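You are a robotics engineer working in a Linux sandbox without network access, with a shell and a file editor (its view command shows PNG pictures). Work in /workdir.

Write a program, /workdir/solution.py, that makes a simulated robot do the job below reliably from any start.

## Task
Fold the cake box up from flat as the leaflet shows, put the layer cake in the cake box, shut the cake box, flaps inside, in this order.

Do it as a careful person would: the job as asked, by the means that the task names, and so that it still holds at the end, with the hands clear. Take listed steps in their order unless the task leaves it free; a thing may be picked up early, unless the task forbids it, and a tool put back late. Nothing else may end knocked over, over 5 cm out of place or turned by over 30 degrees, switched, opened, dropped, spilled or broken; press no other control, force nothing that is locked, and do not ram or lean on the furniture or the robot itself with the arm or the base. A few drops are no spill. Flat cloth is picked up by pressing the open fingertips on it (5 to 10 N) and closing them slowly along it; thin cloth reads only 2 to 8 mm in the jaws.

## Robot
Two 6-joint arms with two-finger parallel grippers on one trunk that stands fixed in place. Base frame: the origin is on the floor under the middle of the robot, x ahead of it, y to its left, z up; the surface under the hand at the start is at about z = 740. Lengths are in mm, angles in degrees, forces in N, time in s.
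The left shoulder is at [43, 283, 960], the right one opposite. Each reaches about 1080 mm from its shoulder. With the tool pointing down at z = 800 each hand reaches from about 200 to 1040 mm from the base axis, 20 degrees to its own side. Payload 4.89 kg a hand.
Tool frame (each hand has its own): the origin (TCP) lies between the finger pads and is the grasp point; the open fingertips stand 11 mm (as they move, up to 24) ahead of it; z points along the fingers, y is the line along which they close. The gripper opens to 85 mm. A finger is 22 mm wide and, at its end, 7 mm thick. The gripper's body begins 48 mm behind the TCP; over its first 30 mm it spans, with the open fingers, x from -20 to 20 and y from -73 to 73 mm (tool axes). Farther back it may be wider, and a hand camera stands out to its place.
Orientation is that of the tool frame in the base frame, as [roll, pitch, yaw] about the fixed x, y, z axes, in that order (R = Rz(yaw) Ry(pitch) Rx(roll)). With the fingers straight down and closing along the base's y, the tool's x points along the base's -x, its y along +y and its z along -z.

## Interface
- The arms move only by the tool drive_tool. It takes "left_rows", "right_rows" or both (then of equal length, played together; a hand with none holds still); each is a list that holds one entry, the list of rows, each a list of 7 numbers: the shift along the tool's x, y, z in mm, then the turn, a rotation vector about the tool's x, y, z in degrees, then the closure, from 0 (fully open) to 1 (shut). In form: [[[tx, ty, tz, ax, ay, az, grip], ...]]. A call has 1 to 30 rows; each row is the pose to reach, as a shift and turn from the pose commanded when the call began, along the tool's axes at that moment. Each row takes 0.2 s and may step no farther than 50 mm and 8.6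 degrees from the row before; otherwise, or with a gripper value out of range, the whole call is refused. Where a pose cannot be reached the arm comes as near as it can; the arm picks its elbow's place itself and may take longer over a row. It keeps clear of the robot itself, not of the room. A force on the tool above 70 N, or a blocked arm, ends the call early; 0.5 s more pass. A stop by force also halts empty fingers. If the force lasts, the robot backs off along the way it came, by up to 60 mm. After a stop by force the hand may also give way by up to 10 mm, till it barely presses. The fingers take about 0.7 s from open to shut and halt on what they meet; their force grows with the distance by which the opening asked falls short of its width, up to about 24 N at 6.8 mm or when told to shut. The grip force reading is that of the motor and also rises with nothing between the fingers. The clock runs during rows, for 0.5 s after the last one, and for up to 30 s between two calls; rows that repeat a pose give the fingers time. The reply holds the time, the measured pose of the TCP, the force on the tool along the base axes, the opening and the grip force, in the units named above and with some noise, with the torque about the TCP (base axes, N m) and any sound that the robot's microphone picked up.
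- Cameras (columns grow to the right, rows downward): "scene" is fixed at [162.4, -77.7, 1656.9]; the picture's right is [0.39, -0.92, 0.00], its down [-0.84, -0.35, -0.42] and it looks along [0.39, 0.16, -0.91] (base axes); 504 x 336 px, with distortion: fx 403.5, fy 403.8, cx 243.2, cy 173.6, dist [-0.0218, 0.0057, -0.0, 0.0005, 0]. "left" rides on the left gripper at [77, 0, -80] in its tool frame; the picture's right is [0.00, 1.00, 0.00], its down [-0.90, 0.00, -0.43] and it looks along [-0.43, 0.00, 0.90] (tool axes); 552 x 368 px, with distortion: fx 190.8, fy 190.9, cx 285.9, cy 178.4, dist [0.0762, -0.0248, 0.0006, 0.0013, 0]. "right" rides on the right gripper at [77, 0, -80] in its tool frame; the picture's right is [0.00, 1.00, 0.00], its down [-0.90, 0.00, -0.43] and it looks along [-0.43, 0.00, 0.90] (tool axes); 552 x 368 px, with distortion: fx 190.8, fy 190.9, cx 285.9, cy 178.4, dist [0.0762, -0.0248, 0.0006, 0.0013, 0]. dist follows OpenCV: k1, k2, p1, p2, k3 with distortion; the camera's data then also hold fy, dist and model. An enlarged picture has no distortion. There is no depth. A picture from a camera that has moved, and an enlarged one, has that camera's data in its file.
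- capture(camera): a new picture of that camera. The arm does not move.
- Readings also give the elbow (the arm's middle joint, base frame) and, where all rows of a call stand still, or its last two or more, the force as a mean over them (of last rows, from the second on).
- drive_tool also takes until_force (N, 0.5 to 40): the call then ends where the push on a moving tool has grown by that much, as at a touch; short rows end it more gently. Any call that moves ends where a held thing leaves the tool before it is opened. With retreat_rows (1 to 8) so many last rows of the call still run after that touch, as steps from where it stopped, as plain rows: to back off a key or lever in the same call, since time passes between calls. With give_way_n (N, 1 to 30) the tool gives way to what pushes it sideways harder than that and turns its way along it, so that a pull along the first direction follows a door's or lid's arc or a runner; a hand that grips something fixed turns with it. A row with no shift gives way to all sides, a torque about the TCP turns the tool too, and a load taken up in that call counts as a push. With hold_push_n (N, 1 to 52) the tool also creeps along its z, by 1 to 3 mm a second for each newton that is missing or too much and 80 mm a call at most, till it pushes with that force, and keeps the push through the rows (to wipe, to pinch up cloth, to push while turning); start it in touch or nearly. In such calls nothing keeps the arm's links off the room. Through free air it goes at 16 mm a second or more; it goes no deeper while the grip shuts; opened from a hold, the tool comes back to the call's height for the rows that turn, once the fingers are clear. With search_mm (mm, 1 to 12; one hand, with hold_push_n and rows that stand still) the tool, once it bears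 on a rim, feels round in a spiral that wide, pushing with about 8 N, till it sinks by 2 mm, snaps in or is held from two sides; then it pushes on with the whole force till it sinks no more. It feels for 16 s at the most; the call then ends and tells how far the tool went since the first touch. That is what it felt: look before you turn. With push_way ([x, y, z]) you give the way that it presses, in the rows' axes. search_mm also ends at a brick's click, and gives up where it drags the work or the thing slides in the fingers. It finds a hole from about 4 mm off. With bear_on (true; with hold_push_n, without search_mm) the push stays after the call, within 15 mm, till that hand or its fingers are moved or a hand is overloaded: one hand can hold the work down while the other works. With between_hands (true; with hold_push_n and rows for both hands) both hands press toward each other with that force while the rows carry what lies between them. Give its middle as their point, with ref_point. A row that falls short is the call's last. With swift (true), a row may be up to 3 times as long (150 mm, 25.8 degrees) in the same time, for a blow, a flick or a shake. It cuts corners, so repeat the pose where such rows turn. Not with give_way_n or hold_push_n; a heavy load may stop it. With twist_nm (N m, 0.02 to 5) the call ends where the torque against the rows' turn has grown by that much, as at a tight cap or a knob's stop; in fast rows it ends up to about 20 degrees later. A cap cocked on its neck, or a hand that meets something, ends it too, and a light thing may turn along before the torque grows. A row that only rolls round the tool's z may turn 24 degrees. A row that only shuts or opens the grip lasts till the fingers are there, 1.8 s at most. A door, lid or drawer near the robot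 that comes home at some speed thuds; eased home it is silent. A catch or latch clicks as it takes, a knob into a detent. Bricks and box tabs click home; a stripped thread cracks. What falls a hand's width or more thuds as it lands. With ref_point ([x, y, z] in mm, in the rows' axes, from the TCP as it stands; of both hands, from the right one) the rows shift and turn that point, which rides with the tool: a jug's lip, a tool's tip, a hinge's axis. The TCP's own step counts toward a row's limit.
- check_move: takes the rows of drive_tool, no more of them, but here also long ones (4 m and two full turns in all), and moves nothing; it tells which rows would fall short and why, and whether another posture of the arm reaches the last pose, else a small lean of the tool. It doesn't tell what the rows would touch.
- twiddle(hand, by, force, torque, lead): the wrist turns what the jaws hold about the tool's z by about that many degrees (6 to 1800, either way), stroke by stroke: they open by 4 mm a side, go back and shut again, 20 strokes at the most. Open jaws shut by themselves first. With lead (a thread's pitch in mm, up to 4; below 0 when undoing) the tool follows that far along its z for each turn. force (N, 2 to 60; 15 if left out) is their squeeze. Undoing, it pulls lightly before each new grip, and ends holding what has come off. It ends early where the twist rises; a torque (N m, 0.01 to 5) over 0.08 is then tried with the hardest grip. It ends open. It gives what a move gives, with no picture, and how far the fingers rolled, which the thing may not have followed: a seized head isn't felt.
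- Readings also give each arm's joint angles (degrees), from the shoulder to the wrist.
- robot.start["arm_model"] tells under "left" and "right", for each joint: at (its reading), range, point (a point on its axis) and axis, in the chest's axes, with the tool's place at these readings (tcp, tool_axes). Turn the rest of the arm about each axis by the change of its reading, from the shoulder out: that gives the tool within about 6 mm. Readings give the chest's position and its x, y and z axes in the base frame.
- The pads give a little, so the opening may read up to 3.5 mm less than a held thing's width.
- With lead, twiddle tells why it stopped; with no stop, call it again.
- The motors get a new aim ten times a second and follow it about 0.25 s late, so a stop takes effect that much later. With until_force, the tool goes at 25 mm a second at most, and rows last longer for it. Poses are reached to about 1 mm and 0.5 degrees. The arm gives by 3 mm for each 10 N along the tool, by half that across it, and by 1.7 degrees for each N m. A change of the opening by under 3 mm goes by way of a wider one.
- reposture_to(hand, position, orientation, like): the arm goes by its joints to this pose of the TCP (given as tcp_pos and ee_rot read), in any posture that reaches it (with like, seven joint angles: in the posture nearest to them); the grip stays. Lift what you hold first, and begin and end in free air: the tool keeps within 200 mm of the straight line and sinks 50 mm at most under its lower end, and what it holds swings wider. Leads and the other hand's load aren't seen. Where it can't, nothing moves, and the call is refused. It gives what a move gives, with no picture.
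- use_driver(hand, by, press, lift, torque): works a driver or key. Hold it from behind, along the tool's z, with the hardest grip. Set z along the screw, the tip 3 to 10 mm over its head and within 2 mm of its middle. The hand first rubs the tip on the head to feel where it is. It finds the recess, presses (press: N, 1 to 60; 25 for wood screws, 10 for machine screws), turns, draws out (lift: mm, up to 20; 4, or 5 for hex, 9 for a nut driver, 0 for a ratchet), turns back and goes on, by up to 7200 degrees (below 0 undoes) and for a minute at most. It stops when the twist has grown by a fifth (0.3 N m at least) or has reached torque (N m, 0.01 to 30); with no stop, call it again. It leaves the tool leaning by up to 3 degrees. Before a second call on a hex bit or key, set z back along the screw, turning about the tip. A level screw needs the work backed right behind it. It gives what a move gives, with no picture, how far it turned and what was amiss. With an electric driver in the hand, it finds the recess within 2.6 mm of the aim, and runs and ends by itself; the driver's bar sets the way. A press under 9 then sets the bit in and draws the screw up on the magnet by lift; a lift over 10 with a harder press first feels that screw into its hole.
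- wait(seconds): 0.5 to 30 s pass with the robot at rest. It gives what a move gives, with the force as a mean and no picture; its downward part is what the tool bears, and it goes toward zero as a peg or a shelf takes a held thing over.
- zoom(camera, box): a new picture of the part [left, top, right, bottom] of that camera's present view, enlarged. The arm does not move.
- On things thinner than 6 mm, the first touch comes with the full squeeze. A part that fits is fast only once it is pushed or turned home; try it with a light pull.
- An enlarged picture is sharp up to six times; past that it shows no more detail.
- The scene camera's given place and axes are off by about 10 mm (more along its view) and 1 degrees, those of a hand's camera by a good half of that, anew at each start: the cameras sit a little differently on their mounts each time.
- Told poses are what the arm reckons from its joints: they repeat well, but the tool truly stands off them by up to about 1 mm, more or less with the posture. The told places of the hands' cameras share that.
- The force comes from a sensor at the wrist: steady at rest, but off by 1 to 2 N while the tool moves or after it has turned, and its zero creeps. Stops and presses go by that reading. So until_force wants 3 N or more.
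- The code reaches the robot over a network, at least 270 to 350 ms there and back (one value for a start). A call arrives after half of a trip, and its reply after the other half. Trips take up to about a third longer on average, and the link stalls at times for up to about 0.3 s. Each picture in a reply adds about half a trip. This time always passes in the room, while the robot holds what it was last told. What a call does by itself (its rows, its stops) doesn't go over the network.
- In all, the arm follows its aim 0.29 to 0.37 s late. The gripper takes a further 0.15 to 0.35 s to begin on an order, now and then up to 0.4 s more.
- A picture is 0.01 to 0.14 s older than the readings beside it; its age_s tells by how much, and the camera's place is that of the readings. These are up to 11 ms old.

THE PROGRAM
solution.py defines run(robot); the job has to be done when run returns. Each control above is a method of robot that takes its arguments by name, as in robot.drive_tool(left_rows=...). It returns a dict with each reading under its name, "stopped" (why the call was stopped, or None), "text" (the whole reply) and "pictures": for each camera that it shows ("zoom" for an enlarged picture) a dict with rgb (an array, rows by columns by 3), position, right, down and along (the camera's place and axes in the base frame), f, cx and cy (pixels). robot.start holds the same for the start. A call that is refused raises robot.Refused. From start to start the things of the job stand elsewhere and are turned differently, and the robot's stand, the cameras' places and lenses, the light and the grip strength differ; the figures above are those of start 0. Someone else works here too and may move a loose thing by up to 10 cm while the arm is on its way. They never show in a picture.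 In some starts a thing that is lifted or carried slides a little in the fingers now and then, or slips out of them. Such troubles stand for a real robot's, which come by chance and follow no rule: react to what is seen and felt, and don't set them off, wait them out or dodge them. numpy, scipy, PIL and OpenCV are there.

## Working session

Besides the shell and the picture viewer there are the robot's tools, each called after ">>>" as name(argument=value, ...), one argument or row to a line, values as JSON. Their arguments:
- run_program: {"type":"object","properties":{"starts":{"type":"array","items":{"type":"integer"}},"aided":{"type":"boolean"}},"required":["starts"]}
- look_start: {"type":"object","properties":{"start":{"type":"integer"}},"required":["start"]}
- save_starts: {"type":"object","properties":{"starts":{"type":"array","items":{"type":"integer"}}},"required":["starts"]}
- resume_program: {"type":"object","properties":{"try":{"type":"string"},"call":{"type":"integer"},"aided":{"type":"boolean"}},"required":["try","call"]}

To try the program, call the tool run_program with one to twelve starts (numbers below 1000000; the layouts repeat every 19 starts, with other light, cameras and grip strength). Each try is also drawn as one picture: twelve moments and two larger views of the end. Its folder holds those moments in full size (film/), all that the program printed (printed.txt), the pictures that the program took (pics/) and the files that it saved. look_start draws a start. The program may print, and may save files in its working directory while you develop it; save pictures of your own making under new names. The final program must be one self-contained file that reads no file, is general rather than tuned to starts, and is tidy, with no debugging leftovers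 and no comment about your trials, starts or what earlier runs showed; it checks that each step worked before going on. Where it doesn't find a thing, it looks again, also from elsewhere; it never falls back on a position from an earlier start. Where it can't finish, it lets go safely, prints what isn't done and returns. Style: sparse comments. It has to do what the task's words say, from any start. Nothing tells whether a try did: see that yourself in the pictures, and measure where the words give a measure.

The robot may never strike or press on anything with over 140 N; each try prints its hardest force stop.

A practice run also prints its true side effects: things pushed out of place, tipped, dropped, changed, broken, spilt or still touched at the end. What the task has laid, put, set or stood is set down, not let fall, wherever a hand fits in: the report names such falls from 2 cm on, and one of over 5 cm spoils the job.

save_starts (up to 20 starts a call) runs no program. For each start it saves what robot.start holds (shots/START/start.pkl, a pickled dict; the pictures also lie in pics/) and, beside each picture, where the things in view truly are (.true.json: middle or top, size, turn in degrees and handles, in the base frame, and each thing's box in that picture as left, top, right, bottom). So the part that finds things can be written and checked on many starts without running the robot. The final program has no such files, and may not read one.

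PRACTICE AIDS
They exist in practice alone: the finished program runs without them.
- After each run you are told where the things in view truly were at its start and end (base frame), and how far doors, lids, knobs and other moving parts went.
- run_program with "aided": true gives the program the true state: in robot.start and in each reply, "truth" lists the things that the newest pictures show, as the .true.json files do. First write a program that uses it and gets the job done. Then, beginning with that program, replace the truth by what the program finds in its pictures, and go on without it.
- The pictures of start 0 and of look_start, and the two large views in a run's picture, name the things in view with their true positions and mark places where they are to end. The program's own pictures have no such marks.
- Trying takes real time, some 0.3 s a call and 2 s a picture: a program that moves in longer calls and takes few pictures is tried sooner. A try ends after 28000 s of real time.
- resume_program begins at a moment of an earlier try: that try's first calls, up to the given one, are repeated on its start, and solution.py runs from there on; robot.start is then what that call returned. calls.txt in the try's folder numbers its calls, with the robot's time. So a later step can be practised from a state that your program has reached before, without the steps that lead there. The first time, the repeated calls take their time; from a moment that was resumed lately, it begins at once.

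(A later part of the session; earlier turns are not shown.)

```bash
cd /workdir; cat src/a_math.py src/b_card.py src/f_room.py
```

```text
"""Fold a cake box up from its flat blank, put the layer cake in it and shut it."""
import re
from contextlib import suppress
from itertools import chain, product

import cv2
import numpy as np
from scipy.optimize import least_squares
from scipy.spatial.transform import Rotation

HANDS = ('left', 'right')
TABLE = 740.0
CAKE = (140, 52, 30)
BOARD = (200, 130, 12)
UP = np.array([0, 0, 1.0])


class Failed(Exception):
    pass


class OutOfReach(Failed):
    pass


def first(items):
    return items[0]


def sind(a):
    return np.sin(np.radians(a))


def cosd(a):
    return np.cos(np.radians(a))


def wrap(a):
    return (a + 180) % 360 - 180


def bearing(v):
    return np.degrees(np.arctan2(v[..., 1], v[..., 0]))


def turn(axis, degrees):
    return Rotation.from_rotvec(np.asarray(axis, float) * degrees, degrees=True).as_matrix()


def pose(R, p):
    T = np.eye(4)
    T[:3, :3], T[:3, 3] = R, p
    return T


def on_table(x, y, yaw):
    T = np.zeros(np.shape(yaw) + (4, 4))
    T[..., 0, 0] = T[..., 1, 1] = cosd(yaw)
    T[..., 0, 1], T[..., 1, 0] = -sind(yaw), sind(yaw)
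    T[..., 0, 3], T[..., 1, 3], T[..., 2, 3] = x, y, TABLE
    T[..., 2, 2] = T[..., 3, 3] = 1
    return T


def planar(T):
    return np.array([T[0, 3], T[1, 3], bearing(T[:, 0])])


def apply(T, P):
    P = np.asarray(P, float)
    return P @ np.swapaxes(T[..., :3, :3], -1, -2) + (T[..., None, :3, 3] if T.ndim > 2 else T[:3, 3])


def shifted(T, d):
    return pose(T[:3, :3], T[:3, 3] + d)


def raised(T, height):
    return shifted(T, [0, 0, height])


def axes(z, x):
    z = np.asarray(z, float) / np.linalg.norm(z)
    x = np.asarray(x, float) - z * np.dot(x, z)
    x /= np.linalg.norm(x)
    return np.column_stack([x, np.cross(z, x), z])


def rotvec(A, B):
    return Rotation.from_matrix(A[:3, :3].T @ B[:3, :3]).as_rotvec(degrees=True)


def blend(A, B, t):
    return pose(A[:3, :3] @ turn(rotvec(A, B), t), A[:3, 3] + t * (B[:3, 3] - A[:3, 3]))


# ---- The card. Box frame: x along the long side, y toward the lid, z up from the table. ----

def mirrored(half):
    return half + [(-x, y) for x, y in half[::-1]]


def card_panels():
    """name: (parent, point on the crease, axis of the crease, outline as it lies flat)"""
    across = lambda parent, y, half: (parent, (0, y), (np.sign(y), 0, 0), mirrored(half))
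    panels = {
        'base': (None, None, None, mirrored([(91, -49.5), (91, 49.6)])),
        'front': across('base', -49.5, [(91.5, -49.5), (91.5, -91.7)]),
        'ridge': across('front', -91.7, [(88.5, -91.7), (88.2, -96.5)]),
        'inner': across('ridge', -96.5, [(88.2, -96.5), (85.5, -137.5), (66.3, -137.5), (66, -139.4), (33, -139.4), (32.7, -137.5)]),
        'back': across('base', 49.6, [(91.3, 49.6), (91.3, 91.6)]),
        'lid': across('back', 91.6, [(87.5, 91.6), (87.5, 183.6)]),
        'flap': across('lid', 183.6, [(82.3, 183.6), (70.5, 217.6)]),
    }
    side = [(91, -47.4), (133, -47.4), (133, 47.1), (91, 47.1)]
    ear = [(93, -47.4), (93, -103), (121.5, -103), (131.7, -83), (131.7, -47.4)]
    wing = [(87.5, 96.2), (93, 97.3), (100, 101), (107, 108), (112, 115.5), (117, 124.5), (122.3, 135.5), (122.3, 164.5), (87.5, 178.7)]
    for k in (1, -1):
        flip = lambda outline: [(k * x, y) for x, y in outline]
        panels['side', k] = ('base', (91 * k, 0), (0, -k, 0), flip(side))
        panels['ear', k] = (('side', k), (0, -47.4), (-1, 0, 0), flip(ear))
        panels['wing', k] = ('lid', (87.5 * k, 0), (0, -k, 0), flip(wing))
    return panels


def edge_points(outline, spacing):
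    """Points along an outline, with the direction of the edge at each."""
    outline = np.array(outline, float)
    points, ways = [], []
    for a, b in zip(outline, np.roll(outline, -1, 0)):
        length = np.linalg.norm(b - a)
        n = int(length / spacing)
        points += [a + (b - a) * (i + .5) / n for i in range(n)]
        ways += [(b - a) / length] * n
    return np.pad(points, ((0, 0), (0, 1))), np.pad(ways, ((0, 0), (0, 1)))


PANELS = card_panels()
CORNERS = {name: np.pad(np.array(p[3], float), ((0, 0), (0, 1))) for name, p in PANELS.items()}
EDGES = {name: edge_points(p[3], 4) for name, p in PANELS.items()}


def folded(B, angles):
    """The pose of each panel, for a box at B with its creases at these angles."""
    poses = {}
    for name, (parent, point, axis, _) in PANELS.items():
        if parent is None:
            poses[name] = shifted(B, [0, 0, .8])
        elif angles.get(name):
            R, p = turn(axis, angles[name]), np.array([*point, 0])
            poses[name] = poses[parent] @ pose(R, p - R @ p)
        else:
            poses[name] = poses[parent]
    return poses


def card_shape(B, angles):
    return [apply(T, CORNERS[name]) for name, T in folded(B, angles).items()]


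def lid_point(back, lid, along, below):
    """(y, z) of a point so far along the lid from its crease and so far under it."""
    slope = 180 - back - lid
    return (49.6 + 42 * cosd(back) - along * cosd(slope) - below * sind(slope),
            .8 + 42 * sind(back) + along * sind(slope) - below * cosd(slope))


# ---- Planning where the box is worked on ----

MIDDLE = np.array([0, 39, 0])
HAND_BALLS = np.array([(0, 0, 15, 13), (0, 25, -35, 25), (0, -25, -35, 25), (-15, 0, -103, 40), (77, 0, -92, 30), (0, 0, -170, 50), (0, 0, -242, 65)], float)
LOCKED = {('side', 1): 89.4, ('side', -1): 89.4, ('ear', 1): 90, ('ear', -1): 90, 'front': 89.3, 'ridge': 92.5, 'inner': 86.7}


def outline(angles):
    """Points round the card as it stands."""
    poses = folded(np.eye(4), angles)
    points = np.vstack([apply(poses[name], np.vstack([CORNERS[name], EDGES[name][0][::8]])) for name in PANELS])
    return points[np.hypot(*(points - MIDDLE).T[:2]) > 85]


# What each stage needs: the shape of the card, the yaws at which the arms pass each other,
# points that must lie over the table, points where an edge is caught, and key poses of the hands.
WALL_STAGE = (
    {}, (55, 132), [(k * x, y, 0) for k in (1, -1) for x, y in ((90, -90), (80, 35), (58, 64))],
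    [(-136, 0, 0), (136, 0, 0), (15, -142, 0)],
    [(HAND[k], T) for k in (1, -1) for T in (end_finger(k, 91, 0)(50, 0), ear_finger(k, -55), ear_finger(k, 0), ear_finger(k, 145), holder(k, 50, 55, 50)(0)[0])]
    + [('left', front_finger(-96.5)(48, 0)), ('left', straddle(28, 75, 20, 22)[0]), ('right', ridge_finger(44)[0])])
LID_STAGE = (
    LOCKED, (79, 132), [(k * x, y, 0) for k in (1, -1) for x, y in ((90, -50), (85, 45), (38, 120))],
    [(-125, 150, 0), (125, 150, 0), (-35, 220, 0), (-30, 187, 0)],
    [(HAND[k], T) for k in (1, -1) for T in (end_finger(k, 87.5, 150)(42, 0), holder(k, 35, 113, 30)(0)[0], lid_guide(k, 52, 96, 48, 44)[0])]
    + [('right', rear_finger(183.6, -30)(42, 0)), ('left', ridge_holder(0)[0]), ('right', tool((0, 0, 6), 180, (0, 0, TIP)))])


def signed_distance(mask, cell):
    """How far each cell lies outside of the mask."""
    distance = lambda m: np.minimum(cv2.distanceTransform(np.uint8(m), cv2.DIST_L2, 5), 999)
    return (np.maximum(distance(mask == 0) - .5, 0) - np.maximum(distance(mask != 0) - .5, 0)) * cell


class Room:
    """Maps of the table's edge, of what stands tall on the table, and of the low things: the board and the robot's shelf."""

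    def __init__(self, views, place, board):
        grid = self.grid = Grid((650, 50), 700, 4)
        card = grid.fill(card_shape(on_table(*place), {}))
        votes, denied = 0, cv2.dilate(card, np.ones((5, 5))) > 0
        for view in views:
            steep = np.linalg.norm(grid.xy - view.eye()[:2], axis=2) < 2.2 * (view.eye()[2] - TABLE)
            known = (grid.show(view, view.hidden) == 0) & steep
            wood = known & (grid.show(view, view.warm) > .6 * view.wood_warm)
            _, label = cv2.connectedComponents(cv2.morphologyEx(np.uint8(wood), cv2.MORPH_OPEN, np.ones((2, 2))))
            table = label == np.argmax(np.bincount(label[label > 0], minlength=2))
            votes, denied = votes + np.where(table, 1, -.7 * known), denied | (known & ~table)
        free = cv2.morphologyEx(np.uint8(votes > 0), cv2.MORPH_OPEN, np.ones((3, 3))) | card
        hull = np.zeros_like(free)
        broad = cv2.morphologyEx(np.uint8(votes > 0), cv2.MORPH_OPEN, cv2.getStructuringElement(cv2.MORPH_ELLIPSE, (21, 21)))
        cv2.fillConvexPoly(hull, cv2.convexHull(cv2.findNonZero(cv2.morphologyEx(broad * ~denied, cv2.MORPH_OPEN, np.ones((3, 3))))), 1)
        tall = cv2.morphologyEx(hull & ~free & 1, cv2.MORPH_OPEN, cv2.getStructuringElement(cv2.MORPH_ELLIPSE, (7, 7)))
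        low = grid.fill(block(on_table(*board), *BOARD[:2], 0, 0)[:1]) | (grid.xy[..., 0] < 165)
        self.over_table = -signed_distance(hull, grid.cell)
        self.from_tall, self.from_low = signed_distance(tall, grid.cell), signed_distance(low, grid.cell)
        self.from_all = np.minimum(self.from_tall, self.from_low)

    def card_room(self, B, points):
        return self.grid.read(self.from_all, apply(B, points)).min(-1)

    def support(self, B, points):
        return self.grid.read(self.over_table, apply(B, points)).min(-1)

    def hand_room(self, T, low=True):
        """The gap between the hand and the things about. The tall one, the leaflet, leans away from its foot."""
        P, radius = apply(T, HAND_BALLS[:, :3]), HAND_BALLS[:, 3]
        height = P[..., 2] - TABLE
        gap = np.where(height - radius < 270, self.grid.read(self.from_tall, P) + .3 * height - radius, 99)
        if low:
            gap = np.minimum(gap, np.where(height - radius < 20, self.grid.read(self.from_low, P) - radius, 99))
        return gap.min(-1)

    def near_edge(self, B, points):
        """The card's edge is harder to catch where the table's edge runs close by it."""
        return np.maximum(20 - np.abs(self.grid.read(self.over_table, apply(B, points))).min(-1), 0)

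    def lack(self, B, stage):
        """By how many mm a place falls short of a stage's needs, and how awkward it is otherwise."""
        angles, yaws, must, catches, poses = stage
        reach = np.max([strain(hand, B @ T) for hand, T in poses], 0)
        gap = np.minimum(self.card_room(B, outline(angles)), np.min([self.hand_room(B @ T) for _, T in poses], 0))
        awkward = .15 * np.maximum(reach + 80, 0) + np.maximum(18 - gap, 0) + self.near_edge(B, catches) / 3 + 3 * (self.support(B, catches) < 0)
        askew = 2 * (np.abs(wrap(bearing(B[..., 0]) - np.mean(yaws))) - np.ptp(yaws) / 2)
        return np.maximum.reduce([reach, askew, 5 - gap, 3 - self.support(B, must)]), awkward

    def work_place(self, place, stages):
        """The best place for these stages, with the lid about toward the robot, and what it lacks."""
        seeds = np.array([[place[0], place[1], 92]])
        for span, counts in (((260, 220, 36), (23, 19, 10)), ((20, 20, 6), (5, 5, 4)), ((6, 6, 2), (5, 5, 3))):
            steps = np.array(list(product(*[np.linspace(-s, s, n) for s, n in zip(span, counts)])))
            x, y, yaw = tries = (seeds[:, None] + steps).reshape(-1, 3).T
            B = on_table(x, y, yaw)
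            needs = np.array([self.lack(B, stage) for stage in stages])
            passage = self.grid.read(self.from_all, np.linspace(apply(on_table(*place), MIDDLE), apply(B, [MIDDLE])[:, 0], 12))
            lack = np.maximum(needs[:, 0].max(0), np.minimum(passage[0] - 10, 95) - passage.min(0))
            cost = 6 * np.maximum(lack + 2, 0) + needs[:, 1].sum(0) + .3 * np.abs(yaw - 90) + .01 * np.hypot(x - place[0], y - place[1])
            seeds = tries.T[cost.argsort()[:60]]
        return seeds[0], lack[cost.argmin()]

    def slides(self, place, goal, angles, ends):
        """Ways to lead the box by a side wall: out to a free spot, round, and on to the goal, as far as one grip takes it. Best first."""
        begin, end = (apply(on_table(*p), MIDDLE)[:2] for p in (place, goal))
        spots = np.vstack([begin, end + np.stack(np.meshgrid(*[np.arange(-192, 193, 16)] * 2), -1).reshape(-1, 2)])[:, None]
        change, grips, plans = wrap(goal[2] - place[2]), list(product(ends, HANDS, (1, -1))), []
        for swing in (change, change - 360 * np.sign(change))[:1 + (abs(change) > 90)]:
            t, n = np.linspace(0, 1, 7)[:, None], int(abs(swing) / 12) + 1
            middles = np.concatenate([begin + (spots - begin) * t, np.repeat(spots, n, 1), (spots + (end - spots) * t)[:, 1:]], 1)
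            yaws = np.broadcast_to(place[2] + swing * np.r_[[0] * 7, np.arange(1, n + 1) / n, [1] * 6], middles.shape[:2])
            B = on_table(middles[..., 0] + MIDDLE[1] * sind(yaws), middles[..., 1] - MIDDLE[1] * cosd(yaws), yaws)
            tight = np.maximum(14 - self.card_room(B, outline(angles)), 0) + np.maximum(55 - self.support(B, [MIDDLE]), 0)
            to_go = .02 * np.linalg.norm(np.diff(middles, axis=1), axis=2) + np.abs(np.diff(yaws)) / 40
            poses = [B @ wall_grip(k, flip) for k, _, flip in grips]
            lacks = np.array([np.maximum(strain(hand, T), 3 - self.hand_room(T)) for (_, hand, _), T in zip(grips, poses)])
            cost = (tight ** 2).sum(1) / 20 + to_go.sum(1) + 10 * np.maximum(lacks.min(0).max(1), 0)
            for grip, lack in zip(grips, lacks):
                held = np.cumprod(lack <= 0, 1) > 0
                left = (to_go * ~held[:, 1:]).sum(1) / (to_go.sum(1) + 1e-6)
                total = cost + 6 * (left > 0) + 20 * left + 999 * (left > .85) + .1 * np.where(held, lack + 50, 0).max(1).clip(0)
                i = total.argmin()
                plans.append((total[i], *grip, B[i, held[i]]))
        return sorted(plans, key=first)

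    def first_folds(self, place, goal):
        """Ways to fold one side where the blank lies: (cost, end, folding hand, place along the side, swing of the holder)."""
        B, plans = on_table(*place), []
        for k in (1, -1):
            onward = self.slides(place, goal, {('side', k): 85}, [k])[0][0]
            for hand in HANDS:
                for y in (0, -22, 22):
                    for swing in (0, -30, 30, -55, 55):
                        finger, hold = end_finger(k, 91, y), holder(-k, 55, y, 56, swing)(0)[0]
                        poses = [(hand, B @ finger(50, 0)), (hand, B @ finger(-35, 12)), (OTHER[hand], B @ hold)]
                        lack = max(max(strain(h, T), 4 - self.hand_room(T)) for h, T in poses)
                        crossed = k * SIDE[hand] * -B[1, 0]
                        cost = onward + 10 * max(lack, 0) + .1 * max(lack + 50, 0) + 10 * crossed + 300 * max(crossed - .3, 0) + abs(y) / 5 + abs(swing) / 12
                        cost += self.near_edge(B, [(k * 136, y, 0)]) / 2 + 50 * (self.support(B, [(-k * 55, y, 0)]) < 35)
                        plans.append((cost, k, hand, y, swing))
        return sorted(plans, key=first)
```

```bash
cd /workdir; cat src/c_view.py; cat dev/dbg.py
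```

```text
# ---- Seeing ----

class View:
    """A picture and its camera. seat: how the camera truly sits on its mount (shift, turn)."""

    def __init__(self, picture, camera, seat):
        self.pic, self.camera, self.seat = picture, camera, seat
        self.rgb = picture['rgb'].astype(np.float32)
        r, g, b = cv2.split(cv2.GaussianBlur(self.rgb, (0, 0), .7))
        self.red = (r + b - 2 * g) / (r + g + b + 20)
        self.warm = (r - b) / (r + g + b + 20)
        self.told = np.column_stack([picture[k] for k in ('right', 'down', 'along')])
        bright = np.maximum(r, g)
        dark = np.uint8((self.warm < .13) & (bright < 110) | (bright < 30))
        self.hidden = np.float32(cv2.dilate(cv2.morphologyEx(dark, cv2.MORPH_OPEN, np.ones((3, 3))), np.ones((5, 5))))
        wood = (self.warm > .15) & (self.red < .18) & (self.hidden == 0)
        self.wood_warm, self.wood_red = (np.median(self.warm[wood]), np.median(self.red[wood])) if wood.any() else (.22, .02)
        self.level = self.wood_red + .14
        self.card = np.float32(np.where(self.red > self.level, 1, -1) * (1 - self.hidden))

    def eye(self):
        return self.pic['position'] + self.told @ self.seat[:3]

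    def project(self, P):
        pic, seat = self.pic, self.seat
        d = ((P - pic['position']) @ self.told - seat[:3]) @ turn(seat[3:], 1)
        xy = d[..., :2] / np.maximum(d[..., 2:], 1)
        k1, k2, p1, p2, k3 = pic.get('dist', np.zeros(5))
        x, y = xy[..., 0], xy[..., 1]
        r2 = np.minimum(x * x + y * y, 3.3)
        gain = 1 + r2 * (k1 + r2 * (k2 + r2 * k3))
        u = x * gain + 2 * p1 * x * y + p2 * (r2 + 2 * x * x)
        v = y * gain + 2 * p2 * x * y + p1 * (r2 + 2 * y * y)
        uv = np.stack([pic['cx'] + pic['f'] * u, pic['cy'] + pic.get('fy', pic['f']) * v], -1)
        return np.where(d[..., 2:] > 1, np.clip(uv, -2000, 2000), -2000)

    @staticmethod
    def sample(image, uv):
        uv = np.asarray(uv, np.float32)
        values = cv2.remap(image, uv[..., 0], uv[..., 1], cv2.INTER_LINEAR, borderMode=cv2.BORDER_REPLICATE)
        values[~((uv >= 0) & (uv <= np.array(image.shape[1::-1]) - 1)).all(-1)] = np.nan
        return values

    def cover(self, polygons, scale=2):
        """A mask of what these polygons cover in the picture."""
        mask = np.zeros(np.array(self.red.shape) * scale, np.uint8)
        for P in polygons:
            ring = np.linspace(P, np.roll(P, -1, 0), 4, endpoint=False).transpose(1, 0, 2).reshape(-1, 3)
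            cv2.fillPoly(mask, [np.int32(np.round(((self.project(ring) + .5) * scale - .5) * 8))], 1, shift=3)
        return cv2.resize(mask.astype(np.float32), self.red.shape[::-1], interpolation=cv2.INTER_AREA)


class Grid:
    """A square of the table, seen from above."""

    def __init__(self, middle, half, cell):
        self.origin, self.cell = np.asarray(middle[:2], float) - half, cell
        steps = np.arange(int(2 * half / cell) + 1) * cell
        self.xy = self.origin + np.stack(np.meshgrid(steps, steps), -1)

    def show(self, view, image, z=TABLE):
        return view.sample(image, view.project(np.dstack([self.xy, np.full(self.xy.shape[:2], z)])))

    def cells(self, P):
        return (np.asarray(P)[..., :2] - self.origin) / self.cell

    def fill(self, polygons):
        mask = np.zeros(self.xy.shape[:2], np.uint8)
        for P in polygons:
            cv2.fillPoly(mask, [np.int32(np.round(self.cells(P) * 8))], 1, shift=3)
        return mask

    def read(self, image, P):
        col, row = np.moveaxis(np.clip(np.round(self.cells(P)), 0, len(image) - 1).astype(int), -1, 0)
        return image[row, col]


def search(view, image, shape, middle, half, yaws, size):
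    """The place near middle where shape(pose) best matches what is positive in image. Returns (score, place)."""
    cell = size / 65
    grid, patch = Grid(middle, half + size, cell), Grid(middle, size, cell)
    seen, eye, best = np.nan_to_num(grid.show(view, np.float32(image))), view.eye(), (-1, np.array([*middle[:2], 0]))
    for yaw in yaws:
        polygons = [eye + (P - eye) * (eye[2] - TABLE) / (eye[2] - P[:, 2:]) for P in shape(on_table(*middle[:2], yaw))]
        inside = patch.fill(polygons)
        around = cv2.dilate(inside, np.ones((9, 9))) - inside
        if not around.any():
            continue
        template = np.float32(inside / inside.sum() - around / around.sum()) / 2
        _, score, _, at = cv2.minMaxLoc(cv2.matchTemplate(seen, template, cv2.TM_CCORR))
        if score > best[0]:
            best = score, np.array([*(grid.xy[at[1], at[0]] + size), yaw])
    return best


def search_card(view, angles, middle, half, yaws=range(0, 360, 8)):
    return search(view, view.card, lambda B: card_shape(B, angles), middle, half, yaws, 260)


def rough_angles(views, place, angles, free):
    """Tries the free creases through their range, one by one, and keeps what explains the red in the pictures best."""
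    B, angles = on_table(*place), dict(angles)
    for name in list(free) * min(len(free), 2):
        def merit(change):
            shape = card_shape(B, {**angles, **change})
            return sum((view.cover(shape, 1) * view.card).sum() for view in views) - 2 * abs(change[name] - now)
        now = angles.get(name, 0)
        changes = [{name: a} for a in (now, *range(-48 if name[0] == 'ear' else 0, 135 if name == 'lid' else 90, 11))]
        if name == 'back':
            changes += [{**change, 'lid': angles.get('lid', 0) + now - change[name]} for change in changes]
        angles.update(max(changes, key=merit))
    return angles


def match_edges(view, poses, reach):
    """Where the picture shows the edge of the card near each point of the model's silhouette."""
    names = np.concatenate([[i] * len(EDGES[name][0]) for i, name in enumerate(PANELS)])
    flat = np.vstack([EDGES[name][0] for name in PANELS])
    P = np.vstack([apply(poses[name], EDGES[name][0]) for name in PANELS])
    Q = np.vstack([apply(poses[name], EDGES[name][0] + EDGES[name][1]) for name in PANELS])
    uv = view.project(P)
    along = view.project(Q) - uv
    length = np.linalg.norm(along, axis=1) + 1e-9
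    normal = along[:, ::-1] * [1, -1] / length[:, None]
    scale = view.pic['f'] / ((P - view.eye()) @ view.told[:, 2])
    line = lambda image, steps: view.sample(image, uv[:, None] + normal[:, None] * np.array(steps)[:, None])
    cover = view.cover([apply(poses[name], CORNERS[name]) for name in PANELS])
    normal *= np.where(np.diff(line(cover, [-2, 2]))[:, 0] > 0, -1, 1)[:, None]
    covered = line(cover, [-3, -1.5, 1.5, 3, 4.5])
    rim = (covered[:, :2].min(1) > .8) & (covered[:, 2:].max(1) < .2) & (length > .35 * scale)
    steps = np.arange(-reach - 3, reach + 3.1, .5)
    red = line(view.red, steps)
    rim &= line(view.hidden, [-3, 0, 3]).max(1) == 0
    inner, outer = (red[:, :-12] + red[:, 2:-10]) / 2, (red[:, 12:] + red[:, 10:-2]) / 2
    drop = np.where((inner > view.level) & (outer < view.level), inner - outer + red[:, 4:-8] - red[:, 8:-4], 0)
    drop = np.nan_to_num(drop) * (1 - .4 * np.abs(steps[6:-6]) / reach)
    best, rows = drop.argmax(1), np.arange(len(P))
    a, b = inner[rows, best], outer[rows, best]
    window = red[rows[:, None], best[:, None] + np.arange(2, 11)]
    share = np.clip((window - b[:, None]) / np.maximum(a - b, .01)[:, None], -.2, 1.2)
    offset = steps[best + 2] - .25 + .5 * share.sum(1)
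    found = (drop[rows, best] > .15) & np.isfinite(offset)
    return dict(panel=names[rim], flat=flat[rim], normal=normal[rim], scale=scale[rim], found=found[rim],
                at=(uv + normal * np.nan_to_num(offset)[:, None])[rim])


class Fit:
    """Fits the card's silhouette to pictures: its place, the free creases and, if asked, the cameras' seats."""

    def __init__(self, views, place, angles, free=(), calibrate=False, leeway=100, reaches=(12, 7, 4, 3, 2.5)):
        self.views, self.free, self.angles = views, list(free), angles
        self.cameras = sorted({view.camera for view in views}) if calibrate else []
        start = np.array([*place, 0, *[angles.get(name, 0) for name in free], *[0] * 6 * len(self.cameras)], float)
        spread = np.array([leeway, leeway, leeway / 2, .3, *[3.5] * len(free), *[8, 8, 8, 1, 1, 1] * len(self.cameras)])
        x = start
        for reach in reaches:
            self.set(x)
            self.matches = [match_edges(view, self.poses, reach) for view in views]

            def residuals(x):
                self.set(x)
                errors = np.concatenate([e[m['found']] for e, m in zip(self.errors(), self.matches)])
                soft = np.sign(errors) * np.sqrt(np.log1p((errors / (reach / 5)) ** 2)) * (reach / 5)
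                return np.concatenate([soft, (x - start) / spread])
            x = least_squares(residuals, x, x_scale='jac', max_nfev=6).x
        self.set(x)
        self.panel = np.concatenate([m['panel'] for m in self.matches])
        self.error = np.concatenate([np.where(m['found'], e / m['scale'], 99) for e, m in zip(self.errors(), self.matches)])
        self.share = (np.abs(self.error) < 2).sum() / max(len(self.error), 30)

    def set(self, x):
        self.place, self.bias = x[:3].copy(), x[3]
        self.angles = {**self.angles, **dict(zip(self.free, x[4:]))}
        self.seats = dict(zip(self.cameras, x[4 + len(self.free):].reshape(-1, 6).copy()))
        self.poses = folded(on_table(*self.place), self.angles)
        for view in self.views:
            view.seat = self.seats.get(view.camera, view.seat)

    def errors(self):
        T = np.array(list(self.poses.values()))
        for view, m in zip(self.views, self.matches):
            P = np.einsum('nij,nj->ni', T[m['panel'], :3, :3], m['flat']) + T[m['panel'], :3, 3]
            yield ((m['at'] - view.project(P)) * m['normal']).sum(1) - self.bias


def block(T, length, width, bottom, top):
    """The top and the sides of a block."""
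    ring = np.array([(1, 1), (-1, 1), (-1, -1), (1, -1)]) * [length / 2, width / 2]
    upper, lower = (apply(T, np.column_stack([ring, [z] * 4])) for z in (top, bottom))
    return [upper] + [np.array([upper[i - 1], upper[i], lower[i], lower[i - 1]]) for i in range(4)]


def search_cake(view, middle, half, bottom):
    """The cake is a deeper orange than the wood, and not as red as the card."""
    orange = np.clip((view.warm - view.wood_warm + view.red - view.wood_red - .05) / .06, -1, 1)
    image = np.where(view.red > view.level, -1, orange) * (1 - view.hidden)
    shape = lambda T: block(T, *CAKE[:2], bottom, bottom + CAKE[2])
    score, place = search(view, image, shape, middle, half, range(0, 180, 8), 130)
    return search(view, image, shape, place, 40, place[2] + np.arange(-9, 10, 3), 130)


def search_board(view, cake):
    """The board under the cake is paler and yellower than the table."""
    light = np.log(view.rgb.sum(2) + 20)
    pale = (light - cv2.GaussianBlur(light, (0, 0), 40)) - 4 * (view.red - view.wood_red)
    image = np.where(view.warm > .6 * view.wood_warm, np.clip(pale / .15, -1, 1), -1) * (1 - view.hidden)
    image[view.cover(block(on_table(*cake), *CAKE[:2], BOARD[2], BOARD[2] + CAKE[2])) > 0] = .3
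    return search(view, image, lambda T: block(T, *BOARD[:2], BOARD[2], BOARD[2])[:1], cake, 30, cake[2] + np.arange(-20, 21, 4), 160)


def fit_cake(view, place, top):
    """Fits the outline of the cake's top. Returns its place and the share of the outline that agrees."""
    flat, ways = edge_points(np.array([(1, 1), (-1, 1), (-1, -1), (1, -1)]) * [CAKE[0] / 2, CAKE[1] / 2], 3)
    outward = ways[:, [1, 0, 2]] * [1, -1, 0]
    start = np.array(place, float)
    colour = np.log(cv2.GaussianBlur(view.rgb, (0, 0), .8) + 12)
    colour = np.dstack([colour.mean(2), 5 * view.warm, 5 * view.red])
    seen = lambda x, P: view.project(apply(on_table(*x), P + top * UP))
    x, rows = start.copy(), np.arange(len(flat))
    for reach in (12, 8, 5, 4):
        steps = np.arange(-reach - 1.5, reach + 1.6, .5)
        line = seen(x, flat[:, None] + outward[:, None] * steps[:, None])
        along = view.sample(colour, line)
        change = np.nan_to_num(np.linalg.norm(along[:, 6:] - along[:, :-6], axis=2))
        peak = (change[:, 1:-1] >= np.maximum(change[:, :-2], change[:, 2:])) & (change[:, 1:-1] > np.maximum(.45 * change.max(1), .14)[:, None])
        at = line[rows, peak.argmax(1) + 4]
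        visible = view.sample(view.hidden, line)[:, :len(steps) // 2 + 4].max(1) == 0
        found = peak.any(1) & visible
        way = seen(x, flat + ways) - seen(x, flat)
        normal = way[:, ::-1] * [1, -1]
        normal /= np.abs((normal * (seen(x, flat + outward) - seen(x, flat))).sum(1))[:, None] + 1e-9
        error = lambda x: ((at - seen(x, flat)) * normal).sum(1)[found]
        x = least_squares(lambda x: np.concatenate([error(x), (x - start) / [30, 30, 15]]), x, loss='cauchy', f_scale=reach / 4).x
    return x, (np.abs(error(x)) < 2.2).sum() / max(visible.sum(), len(flat) / 2)



# ======== development add-on ========
import pickle, time, traceback, os
np.set_printoptions(precision=1, suppress=True, linewidth=170)
_LOG = open('log.txt', 'w')
def log(*a): print(*a, file=_LOG, flush=True)
TRUE = {'right side': ('side', 1), 'left side': ('side', -1), 'right front ear': ('ear', 1), 'left front ear': ('ear', -1), 'front wall': 'front', 'wall top': 'ridge', 'inner wall': 'inner',
        'back wall': 'back', 'lid': 'lid', 'right lid wing': ('wing', 1), 'left lid wing': ('wing', -1), 'lid flap': 'flap'}
nm = lambda n: n if isinstance(n, str) else n[0][0] + '+-'[n[1] < 0]
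v3 = lambda v: '[' + ' '.join(f'{x:.1f}' for x in v) + ']'


class Spy:
    def __init__(s, robot):
        s._r, s.n, s.t, s.things, s.start, s.Refused, s.hard = robot, 0, 0, {}, robot.start, robot.Refused, 0
        s.note(robot.start)

    def note(s, r):
        t = r.get('truth') or []
        if isinstance(t, dict): t = t.get('things', t)
        s.things.update({k['name'].replace('cake box ', ''): k for k in t})
        s.t = r.get('time_s', s.t)

    def __getattr__(s, name):
        def call(**kw):
            r = getattr(s._r, name)(**kw)
            s.n += 1; s.note(r)
            if r.get('stopped') and 'held thing' not in r['stopped']: log(f'      #{s.n} stop:', r['stopped'][:110])
            for l in r.get('text', '').split('\n'):
                if any(w in l for w in ('click', 'thud', 'out of reach', 'fall short', 'crack')): log(f'      #{s.n} {name}:', l[:170])
            return r
        return call

    def place(s, name='cake box'):
        b = s.things.get(name)
        return b and np.array([*b['centre'][:2], b['yaw']])

    def angles(s):
        return {v: s.things[k]['now'] for k, v in TRUE.items() if k in s.things}

    def err(s, place, name='cake box'):
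        t = s.place(name)
        if t is None: return ''
        d = turn(UP, -t[2]) @ [*(place - t)[:2], 0]
        return 'err' + v3([d[0], d[1], wrap(place[2] - t[2]) if name == 'cake box' else wrap(2 * (place[2] - t[2])) / 2])


def true_angles(spy, names=None):
    return ' '.join(f'{nm(n)}={a:.0f}' for n, a in spy.angles().items() if abs(a) >= .5 and (names is None or n in names))


def wrap_method(cls, name, after=None, before=None):
    plain = getattr(cls, name)
    def method(self, *a, **k):
        if before: before(self, *a, **k)
        try:
            r = plain(self, *a, **k)
        except Failed as e:
            if name in ('glance', 'catch', 'look'): log(f'    {name} FAILED #{self.robot.n}', e, f'share {FITS[-1].share:.2f}', self.robot.err(FITS[-1].place), 'was', self.robot.err(self.place), true_angles(self.robot))
            raise
        if after: after(self, r, *a, **k)
        return r
    setattr(cls, name, method)


FITS, SHOTS = [], []
wrap_method(Fit, '__init__', after=lambda f, *a, **k: FITS.__setitem__(slice(None), FITS[-6:] + [f]))
wrap_method(Eyes, 'see', after=lambda j, v, c: SHOTS.append(dict(n=j.robot.n, camera=c, pic={**v.pic, 'rgb': cv2.imencode('.png', v.pic['rgb'])[1]}, seat=v.seat, place=j.place, angles=dict(j.angles), things=dict(j.robot.things), doing=getattr(j, 'doing', ''))))
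STATE = ('seats', 'place', 'angles', 'locked', 'cake', 'lack', 'floor')
def after_look(j, r, *a, **k):
    spy = j.robot; T = spy.angles()
    log(f'  look #{spy.n} t{spy.t:.0f} {v3(j.place)} {spy.err(j.place)} sh{max([f.share for f in FITS if f.place is j.place] + [0]):.2f}', ' '.join(f"{nm(n)}={j.angles[n]:.0f}" + (f"/{T[n]:.0f}" if n in T else '') for n in j.angles if not (j.locked and n in LOCKED and abs(T.get(n, 90) - j.angles[n]) < 6)))
    pickle.dump({k: getattr(j, k, 0) for k in STATE}, open(f'state_{spy.n}.pkl', 'wb'))
def after_survey(j, r):
    log(f'survey #{j.robot.n} t{j.robot.t:.0f} {v3(j.place)} {j.robot.err(j.place)} sh{FITS[-1].share:.2f} cake {v3(j.cake)} {j.robot.err(j.cake, "layer cake")}')
    pickle.dump(j.room.__dict__ | {'grid': None}, open('room.pkl', 'wb'))
    pickle.dump({k: getattr(j, k, 0) for k in STATE}, open(f'state_{j.robot.n}.pkl', 'wb'))
wrap_method(Eyes, 'look', after_look)
wrap_method(Eyes, 'survey', after_survey)
wrap_method(Eyes, 'glance', lambda j, r, *h, **k: log(f"    glance {''.join(x[0] for x in h)} {j.robot.err(FITS[-1].place)} d{np.linalg.norm((FITS[-1].place - j.place)[:2]):.1f} sh{FITS[-1].share:.2f} n{len(FITS[-1].error)}"))
wrap_method(Job, 'catch', lambda j, r, hand, f, reach, force: log(f'    catch off {r[0]:.1f} d {r[1] - reach:.1f} z {r[2]:.1f} f{v3(j.push(hand))}'))
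wrap_method(Job, 'sight_cake', lambda j, r: log(f'    cake {v3(j.cake)} {j.robot.err(j.cake, "layer cake")}'))
wrap_method(Job, 'cake_is_in', lambda j, r: log(f'    cake in {r} {j.robot.err(j.cake, "layer cake")}', v3(apply(np.linalg.inv(j.B), [*j.cake[:2], TABLE]))))
wrap_method(Job, 'guide', lambda j, r, way, step: log(f"    guide {v3(way[-1])} l{v3(j.push('left'))} r{v3(j.push('right'))} {j.robot.err(j.place)}", true_angles(j.robot, ('back', 'lid', 'flap', *WINGS))))
wrap_method(Job, 'best_place', lambda j, r, st: log(f'    goal {v3(r[0])} lack {r[1]:.0f}'))
def after_go(j, r, hand, way, **k):
    if j.doing == 'locking the front wall': log(f"    go {hand} w{j.arms.width('left'):.1f}/{j.arms.opening['left']:.1f} g{j.arms.state['left_gripper_force']:.0f} l{v3(j.push('left'))} r{v3(j.push('right'))} {j.robot.err(j.place)}", true_angles(j.robot, ('front', 'ridge', 'inner', *EARS)))
    if j.doing == 'creasing the lid' and hand == 'right': log(f"    go r{v3(j.push('right'))} {j.robot.err(j.place)}", true_angles(j.robot, ('back', 'lid', 'flap', *WINGS)))
    if j.doing == 'pushing the lid home': log(f"    go {hand} tip{v3(apply(np.linalg.inv(j.B) @ j.arms.place(hand), [0, 0, TIP]))} l{v3(j.push('left'))} r{v3(j.push('right'))} {j.robot.err(j.place)}", true_angles(j.robot, ('back', 'lid', 'flap', *WINGS)))
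wrap_method(Job, 'go', after_go)
wrap_method(Job, 'set_cake_down', before=lambda j: log(f"    set down: width {j.arms.width('right'):.1f} grip {j.arms.state['right_gripper_force']:.1f}"), after=lambda j, r: log(f"    down at {j.arms.place('right')[2, 3] - TABLE - tips(52):.1f}", j.robot.things['layer cake'].get('foot_top_z') if j.robot.things else ''))
for _n in ('fold_side', 'slide', 'fold_ear', 'hook_inner', 'raise_front', 'lock_front', 'crease_wing', 'crease_flap', 'put_cake', 'crease_lid', 'tuck_lid', 'push_home'):
    wrap_method(Job, _n, before=lambda j, *a, _n=_n, **k: log(_n, [x for x in a if isinstance(x, (int, str))], f'#{j.robot.n}'))
_print = print
def print(*a, **k):
    _print(*a, **k)
    if 'file' not in k: _print('PRINT', *a, file=_LOG, flush=True)
_run = run
def run(robot):
    spy = Spy(robot)
    try:
        (resume if 'resume' in globals() else _run)(spy)
    except Exception:
        log(traceback.format_exc()); _print(traceback.format_exc()[-400:])
    finally:
        log(f'end #{spy.n} t{spy.t:.0f}', true_angles(spy))
        pickle.dump(SHOTS, open('shots.pkl', 'wb'))


def restored(spy, folder, n):
    j = Job(spy); spy.n = n
    j.__dict__.update(pickle.load(open(f'/workdir/runs/{folder}/state_{n}.pkl', 'rb')))
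    j.room = Room.__new__(Room); j.room.__dict__.update(pickle.load(open(f'/workdir/runs/{folder}/room.pkl', 'rb'))); j.room.grid = Grid((650, 50), 700, 4)
    return j
```

```bash
cd /workdir; for s in 6 4; do echo == $s; sed -n '/^raise_front/,/^crease_wing/p' runs/050_start$s/log.txt | cut -c1-200; done
```

```text
== 6
raise_front [] #97
    glance lr err[1.0 3.2 0.1] d1.7 sh0.92 n385
    catch off 2.0 d -2.2 z 0.5 f[0.7 -8.9 3.2]
  look #113 t202 [526.4 262.3 90.1] err[0.3 1.6 0.1] sh0.95 s-=76/72 e-=77/76 s+=72/72 e+=78/76 ridge=6/2 inner=65/62 front=32/37
lock_front [] #113
    glance lr err[0.9 2.9 0.2] d1.4 sh0.91 n562
    go right w54.0/54.1 g0 l[1.2 0.6 0.9] r[-0.8 -0.6 -1.1] err[0.3 1.6 0.1] e+=76 e-=76 front=37 ridge=2 inner=62
    go left w54.0/54.1 g0 l[1.0 0.2 2.3] r[-3.6 3.2 24.9] err[0.3 1.6 0.1] e+=76 e-=76 front=24 ridge=3 inner=82
    go left w26.4/26.0 g2 l[0.3 -6.6 10.0] r[-2.4 2.9 24.7] err[0.3 1.6 0.1] e+=96 e-=95 front=62 ridge=4 inner=96
    go left w28.3/26.9 g3 l[-2.0 -2.1 14.2] r[-3.1 2.7 24.4] err[0.3 1.6 0.1] e+=121 e-=121 front=94 ridge=6 inner=84
      #123 stop: stopped in row 10 (left hand): the force on the tool passed its limit at 70 N (the readings are from after the
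PRINT locking the front wall: stopped in row 10 (left hand): the force on the tool passed its limit at 70 N (the readings are from after the stop); the commanded pose is now the measured one
  look #127 t228 [498.9 262.4 90.9] err[0.5 2.1 -0.1] sh0.88 s-=85/80 e-=77/80 s+=73/80 e+=87/80 ridge=6/2 inner=56/79 front=48/51
lock_front [] #127
    glance lr err[1.5 3.2 0.0] d1.5 sh0.94 n499
    go right w54.4/54.1 g0 l[0.8 0.9 1.3] r[-2.3 0.4 0.9] err[0.5 2.1 -0.1] e+=80 e-=80 front=51 ridge=2 inner=79
    go left w54.4/54.1 g0 l[0.4 1.0 1.7] r[-3.0 2.8 24.9] err[0.5 2.1 -0.1] e+=80 e-=80 front=50 ridge=2 inner=79
    go left w26.4/26.0 g0 l[0.7 -1.2 2.4] r[-2.3 2.3 24.2] err[0.5 2.1 -0.1] e+=95 e-=95 front=74 ridge=4 inner=98
    go left w26.4/26.9 g1 l[-1.2 -3.0 6.3] r[-2.4 2.3 24.2] err[0.5 2.1 -0.1] e+=110 e-=110 front=91 ridge=5 inner=98
    go left w8.4/5.5 g10 l[-1.1 1.7 15.1] r[-2.5 1.9 23.8] err[0.5 2.1 -0.1] e+=90 e-=90 front=91 ridge=35 inner=133
    go left w6.0/0.0 g25 l[0.6 -0.9 10.6] r[-2.8 1.8 23.9] err[0.5 2.1 -0.1] e+=90 e-=90 front=91 ridge=50 inner=128
    go left w9.2/9.0 g2 l[-0.3 -1.3 2.9] r[-3.0 2.4 24.2] err[0.5 2.1 -0.1] e+=90 e-=90 front=90 ridge=41 inner=129
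    go left w8.4/6.0 g6 l[0.9 -1.6 1.4] r[-2.6 2.4 23.9] err[0.5 2.1 -0.1] e+=90 e-=90 front=91 ridge=44 inner=128
    go right w7.6/6.0 g5 l[0.1 -1.4 -3.0] r[-1.3 0.3 8.2] err[0.5 1.1 -0.1] e+=90 e-=90 front=91 ridge=47 inner=128
    go right w6.5/6.0 g3 l[0.4 -3.4 -1.8] r[-2.2 0.4 18.1] err[0.5 1.1 -0.1] e+=90 e-=90 front=91 ridge=54 inner=124
    go right w6.5/6.0 g15 l[0.0 -3.4 -0.7] r[-1.7 3.6 26.7] err[-0.5 1.1 -0.1] e+=90 e-=90 front=90 ridge=77 inner=104
    go right w6.8/6.0 g14 l[-0.2 -3.1 -1.5] r[-2.6 2.9 32.3] err[-0.5 1.1 -0.1] e+=90 e-=90 front=90 ridge=85 inner=96
      #148 drive_tool: heard: click, click
    go right w6.8/6.0 g14 l[0.3 -2.8 -1.1] r[-6.6 3.8 40.2] err[-0.5 1.1 -0.1] e+=90 e-=90 front=90 ridge=88 inner=93
    go right w6.8/6.0 g14 l[0.5 -2.5 -1.1] r[-5.8 2.6 46.1] err[-0.5 1.1 -0.1] e+=90 e-=90 front=91 ridge=90 inner=91
    go right w6.8/6.0 g14 l[-0.6 -0.2 -1.3] r[-0.5 -0.2 -0.9] err[0.5 1.1 -0.1] e+=90 e-=90 front=90 ridge=90 inner=90
    go left w30.0/30.0 g0 l[-0.8 -0.3 -1.5] r[-0.4 -0.8 -0.1] err[0.5 1.1 -0.1] e+=90 e-=90 front=89 ridge=88 inner=91
  look #154 t274 [497.9 263.5 91.3] err[1.6 2.0 0.3] sh0.98 s-=92/89 e-=90/90 s+=92/89 e+=90/90 ridge=92/88 inner=87/91 front=87/89
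    goal [586.5 226.1 90.0] lack -22
slide [] #154
    glance l err[1.2 0.2 0.2] d1.9 sh0.94 n207
  look #165 t298 [588.1 228.6 90.2] err[1.6 0.9 0.2] sh0.99 
crease_wing [1] #165
== 4
raise_front [] #98
    glance lr err[-0.4 3.2 0.2] d1.0 sh0.88 n371
    catch off 2.0 d -2.2 z 0.9 f[2.1 -9.8 4.1]
  look #114 t193 [530.5 95.3 114.2] err[-0.9 2.0 -0.8] sh0.96 s+=72/71 e+=78/75 s-=80/72 e-=76/77 ridge=6/2 inner=66/62 front=33/38
lock_front [] #114
    glance lr err[-1.0 2.5 -0.7] d0.5 sh0.90 n530
    go right w54.5/54.1 g0 l[-0.7 0.6 -1.1] r[0.7 0.6 0.6] err[-0.9 2.0 -0.8] e+=75 e-=77 front=38 ridge=2 inner=62
    go left w54.5/54.1 g0 l[-0.7 -0.7 -1.5] r[1.8 2.8 24.3] err[-0.9 2.0 -0.8] e+=75 e-=77 front=38 ridge=2 inner=63
    go left w27.1/26.0 g5 l[0.0 -1.4 11.1] r[1.6 2.3 23.6] err[-0.9 2.0 -0.8] e+=99 e-=97 front=68 ridge=3 inner=94
    go left w26.7/26.9 g4 l[-0.7 0.4 8.5] r[1.7 2.2 23.1] err[-0.9 2.0 -0.8] e+=124 e-=123 front=91 ridge=4 inner=97
    go left w22.4/5.5 g40 l[8.4 21.7 48.7] r[-0.8 0.9 23.6] err[-0.9 2.0 0.2] e+=122 e-=107 front=91 ridge=-5 inner=111
    go left w22.1/0.0 g40 l[8.0 19.9 48.2] r[-0.6 0.8 23.7] err[-0.5 2.9 0.2] e+=122 e-=97 front=91 ridge=-5 inner=111
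    go left w22.1/9.0 g40 l[7.6 18.8 47.9] r[-0.7 1.0 23.9] err[-0.5 2.9 0.2] e+=121 e-=90 front=91 ridge=-5 inner=112
    go left w22.1/6.0 g41 l[7.3 18.1 48.0] r[-0.6 0.7 23.6] err[-0.5 2.9 0.2] e+=121 e-=90 front=90 ridge=-5 inner=112
    go right w22.1/6.0 g39 l[-1.7 5.3 42.8] r[-7.2 4.8 31.9] err[0.7 5.7 0.2] e+=119 e-=90 front=90 ridge=-7 inner=114
    go right w22.1/6.0 g39 l[-3.2 3.3 41.2] r[-8.5 4.4 43.0] err[-0.2 6.1 0.2] e+=119 e-=93 front=91 ridge=-7 inner=114
      #131 stop: stopped in row 2 (right hand): the force on the tool passed its limit at 73 N (the readings are from after the
PRINT locking the front wall: stopped in row 2 (right hand): the force on the tool passed its limit at 73 N (the readings are from after the stop) (hand on the other arm); the commanded pose is now th
  look #135 t229 [509.4 85.0 116.8] err[-0.2 1.8 -0.2] sh0.93 s+=73/80 e+=87/80 s-=85/81 e-=76/80 ridge=6/2 inner=57/78 front=50/52
lock_front [] #135
    glance lr err[-0.2 2.4 -0.3] d0.6 sh0.93 n474
    go right w54.5/54.1 g0 l[-0.4 -0.5 -1.3] r[0.8 0.5 0.7] err[-0.2 1.8 -0.2] e+=80 e-=80 front=52 ridge=2 inner=78
    go left w54.5/54.1 g0 l[0.4 -1.0 -0.2] r[2.3 4.6 24.9] err[-0.2 1.8 -0.2] e+=80 e-=80 front=52 ridge=2 inner=78
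    go left w26.1/26.0 g0 l[0.6 -0.4 0.8] r[2.5 3.9 24.0] err[-0.2 1.8 -0.2] e+=93 e-=93 front=74 ridge=3 inner=97
    go left w26.1/26.9 g1 l[0.9 -3.1 2.0] r[2.4 3.5 24.2] err[-0.2 1.8 -0.2] e+=90 e-=90 front=91 ridge=4 inner=103
    go left w10.9/5.5 g22 l[0.9 2.8 8.3] r[0.4 2.1 24.6] err[-0.2 1.8 -0.2] e+=90 e-=90 front=90 ridge=42 inner=123
    go left w6.9/0.0 g6 l[0.2 -1.9 4.1] r[0.3 2.3 23.8] err[-0.2 1.8 -0.2] e+=90 e-=90 front=91 ridge=51 inner=126
    go left w9.6/9.0 g2 l[-0.0 -0.9 3.0] r[0.2 2.2 23.7] err[-0.2 1.8 -0.2] e+=90 e-=90 front=90 ridge=45 inner=124
    go left w5.9/6.0 g12 l[1.2 -3.9 3.1] r[0.5 2.5 23.8] err[-0.2 1.8 -0.2] e+=90 e-=90 front=91 ridge=52 inner=127
    go right w5.9/6.0 g12 l[0.2 0.7 4.1] r[1.1 1.7 7.9] err[0.3 0.5 -0.2] e+=90 e-=90 front=91 ridge=54 inner=125
    go right w5.9/6.0 g12 l[-0.3 0.3 3.7] r[1.6 0.1 19.7] err[0.3 0.5 -0.2] e+=90 e-=90 front=91 ridge=55 inner=124
    go right w5.9/6.0 g12 l[-0.7 -0.8 3.3] r[0.5 0.5 29.5] err[0.3 0.5 -0.2] e+=90 e-=90 front=91 ridge=56 inner=124
    go right w6.3/6.0 g14 l[-1.7 -1.5 0.9] r[2.5 2.0 38.4] err[0.3 0.5 -0.2] e+=90 e-=90 front=90 ridge=74 inner=106
      #154 drive_tool: heard: click, click
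    go right w6.3/6.0 g14 l[-2.2 -1.5 0.2] r[2.4 -0.4 45.2] err[0.3 0.5 -0.2] e+=90 e-=90 front=91 ridge=87 inner=93
    go right w6.3/6.0 g14 l[-2.4 -2.0 0.4] r[2.5 0.1 52.3] err[0.3 0.5 -0.2] e+=90 e-=90 front=91 ridge=88 inner=93
    go right w6.3/6.0 g14 l[-0.9 0.9 0.2] r[0.5 0.3 -0.6] err[0.3 0.5 -0.2] e+=90 e-=90 front=90 ridge=88 inner=93
    go left w30.0/30.0 g0 l[-0.6 1.1 -0.4] r[-0.1 0.5 -0.5] err[0.3 0.5 -0.2] e+=90 e-=90 front=89 ridge=86 inner=93
  look #160 t274 [508.7 84.2 116.9] err[-0.1 1.6 -0.1] sh0.98 s+=92/89 e+=90/90 s-=92/89 e-=90/90 ridge=92/86 inner=87/93 front=88/89
crease_wing [1] #160
```

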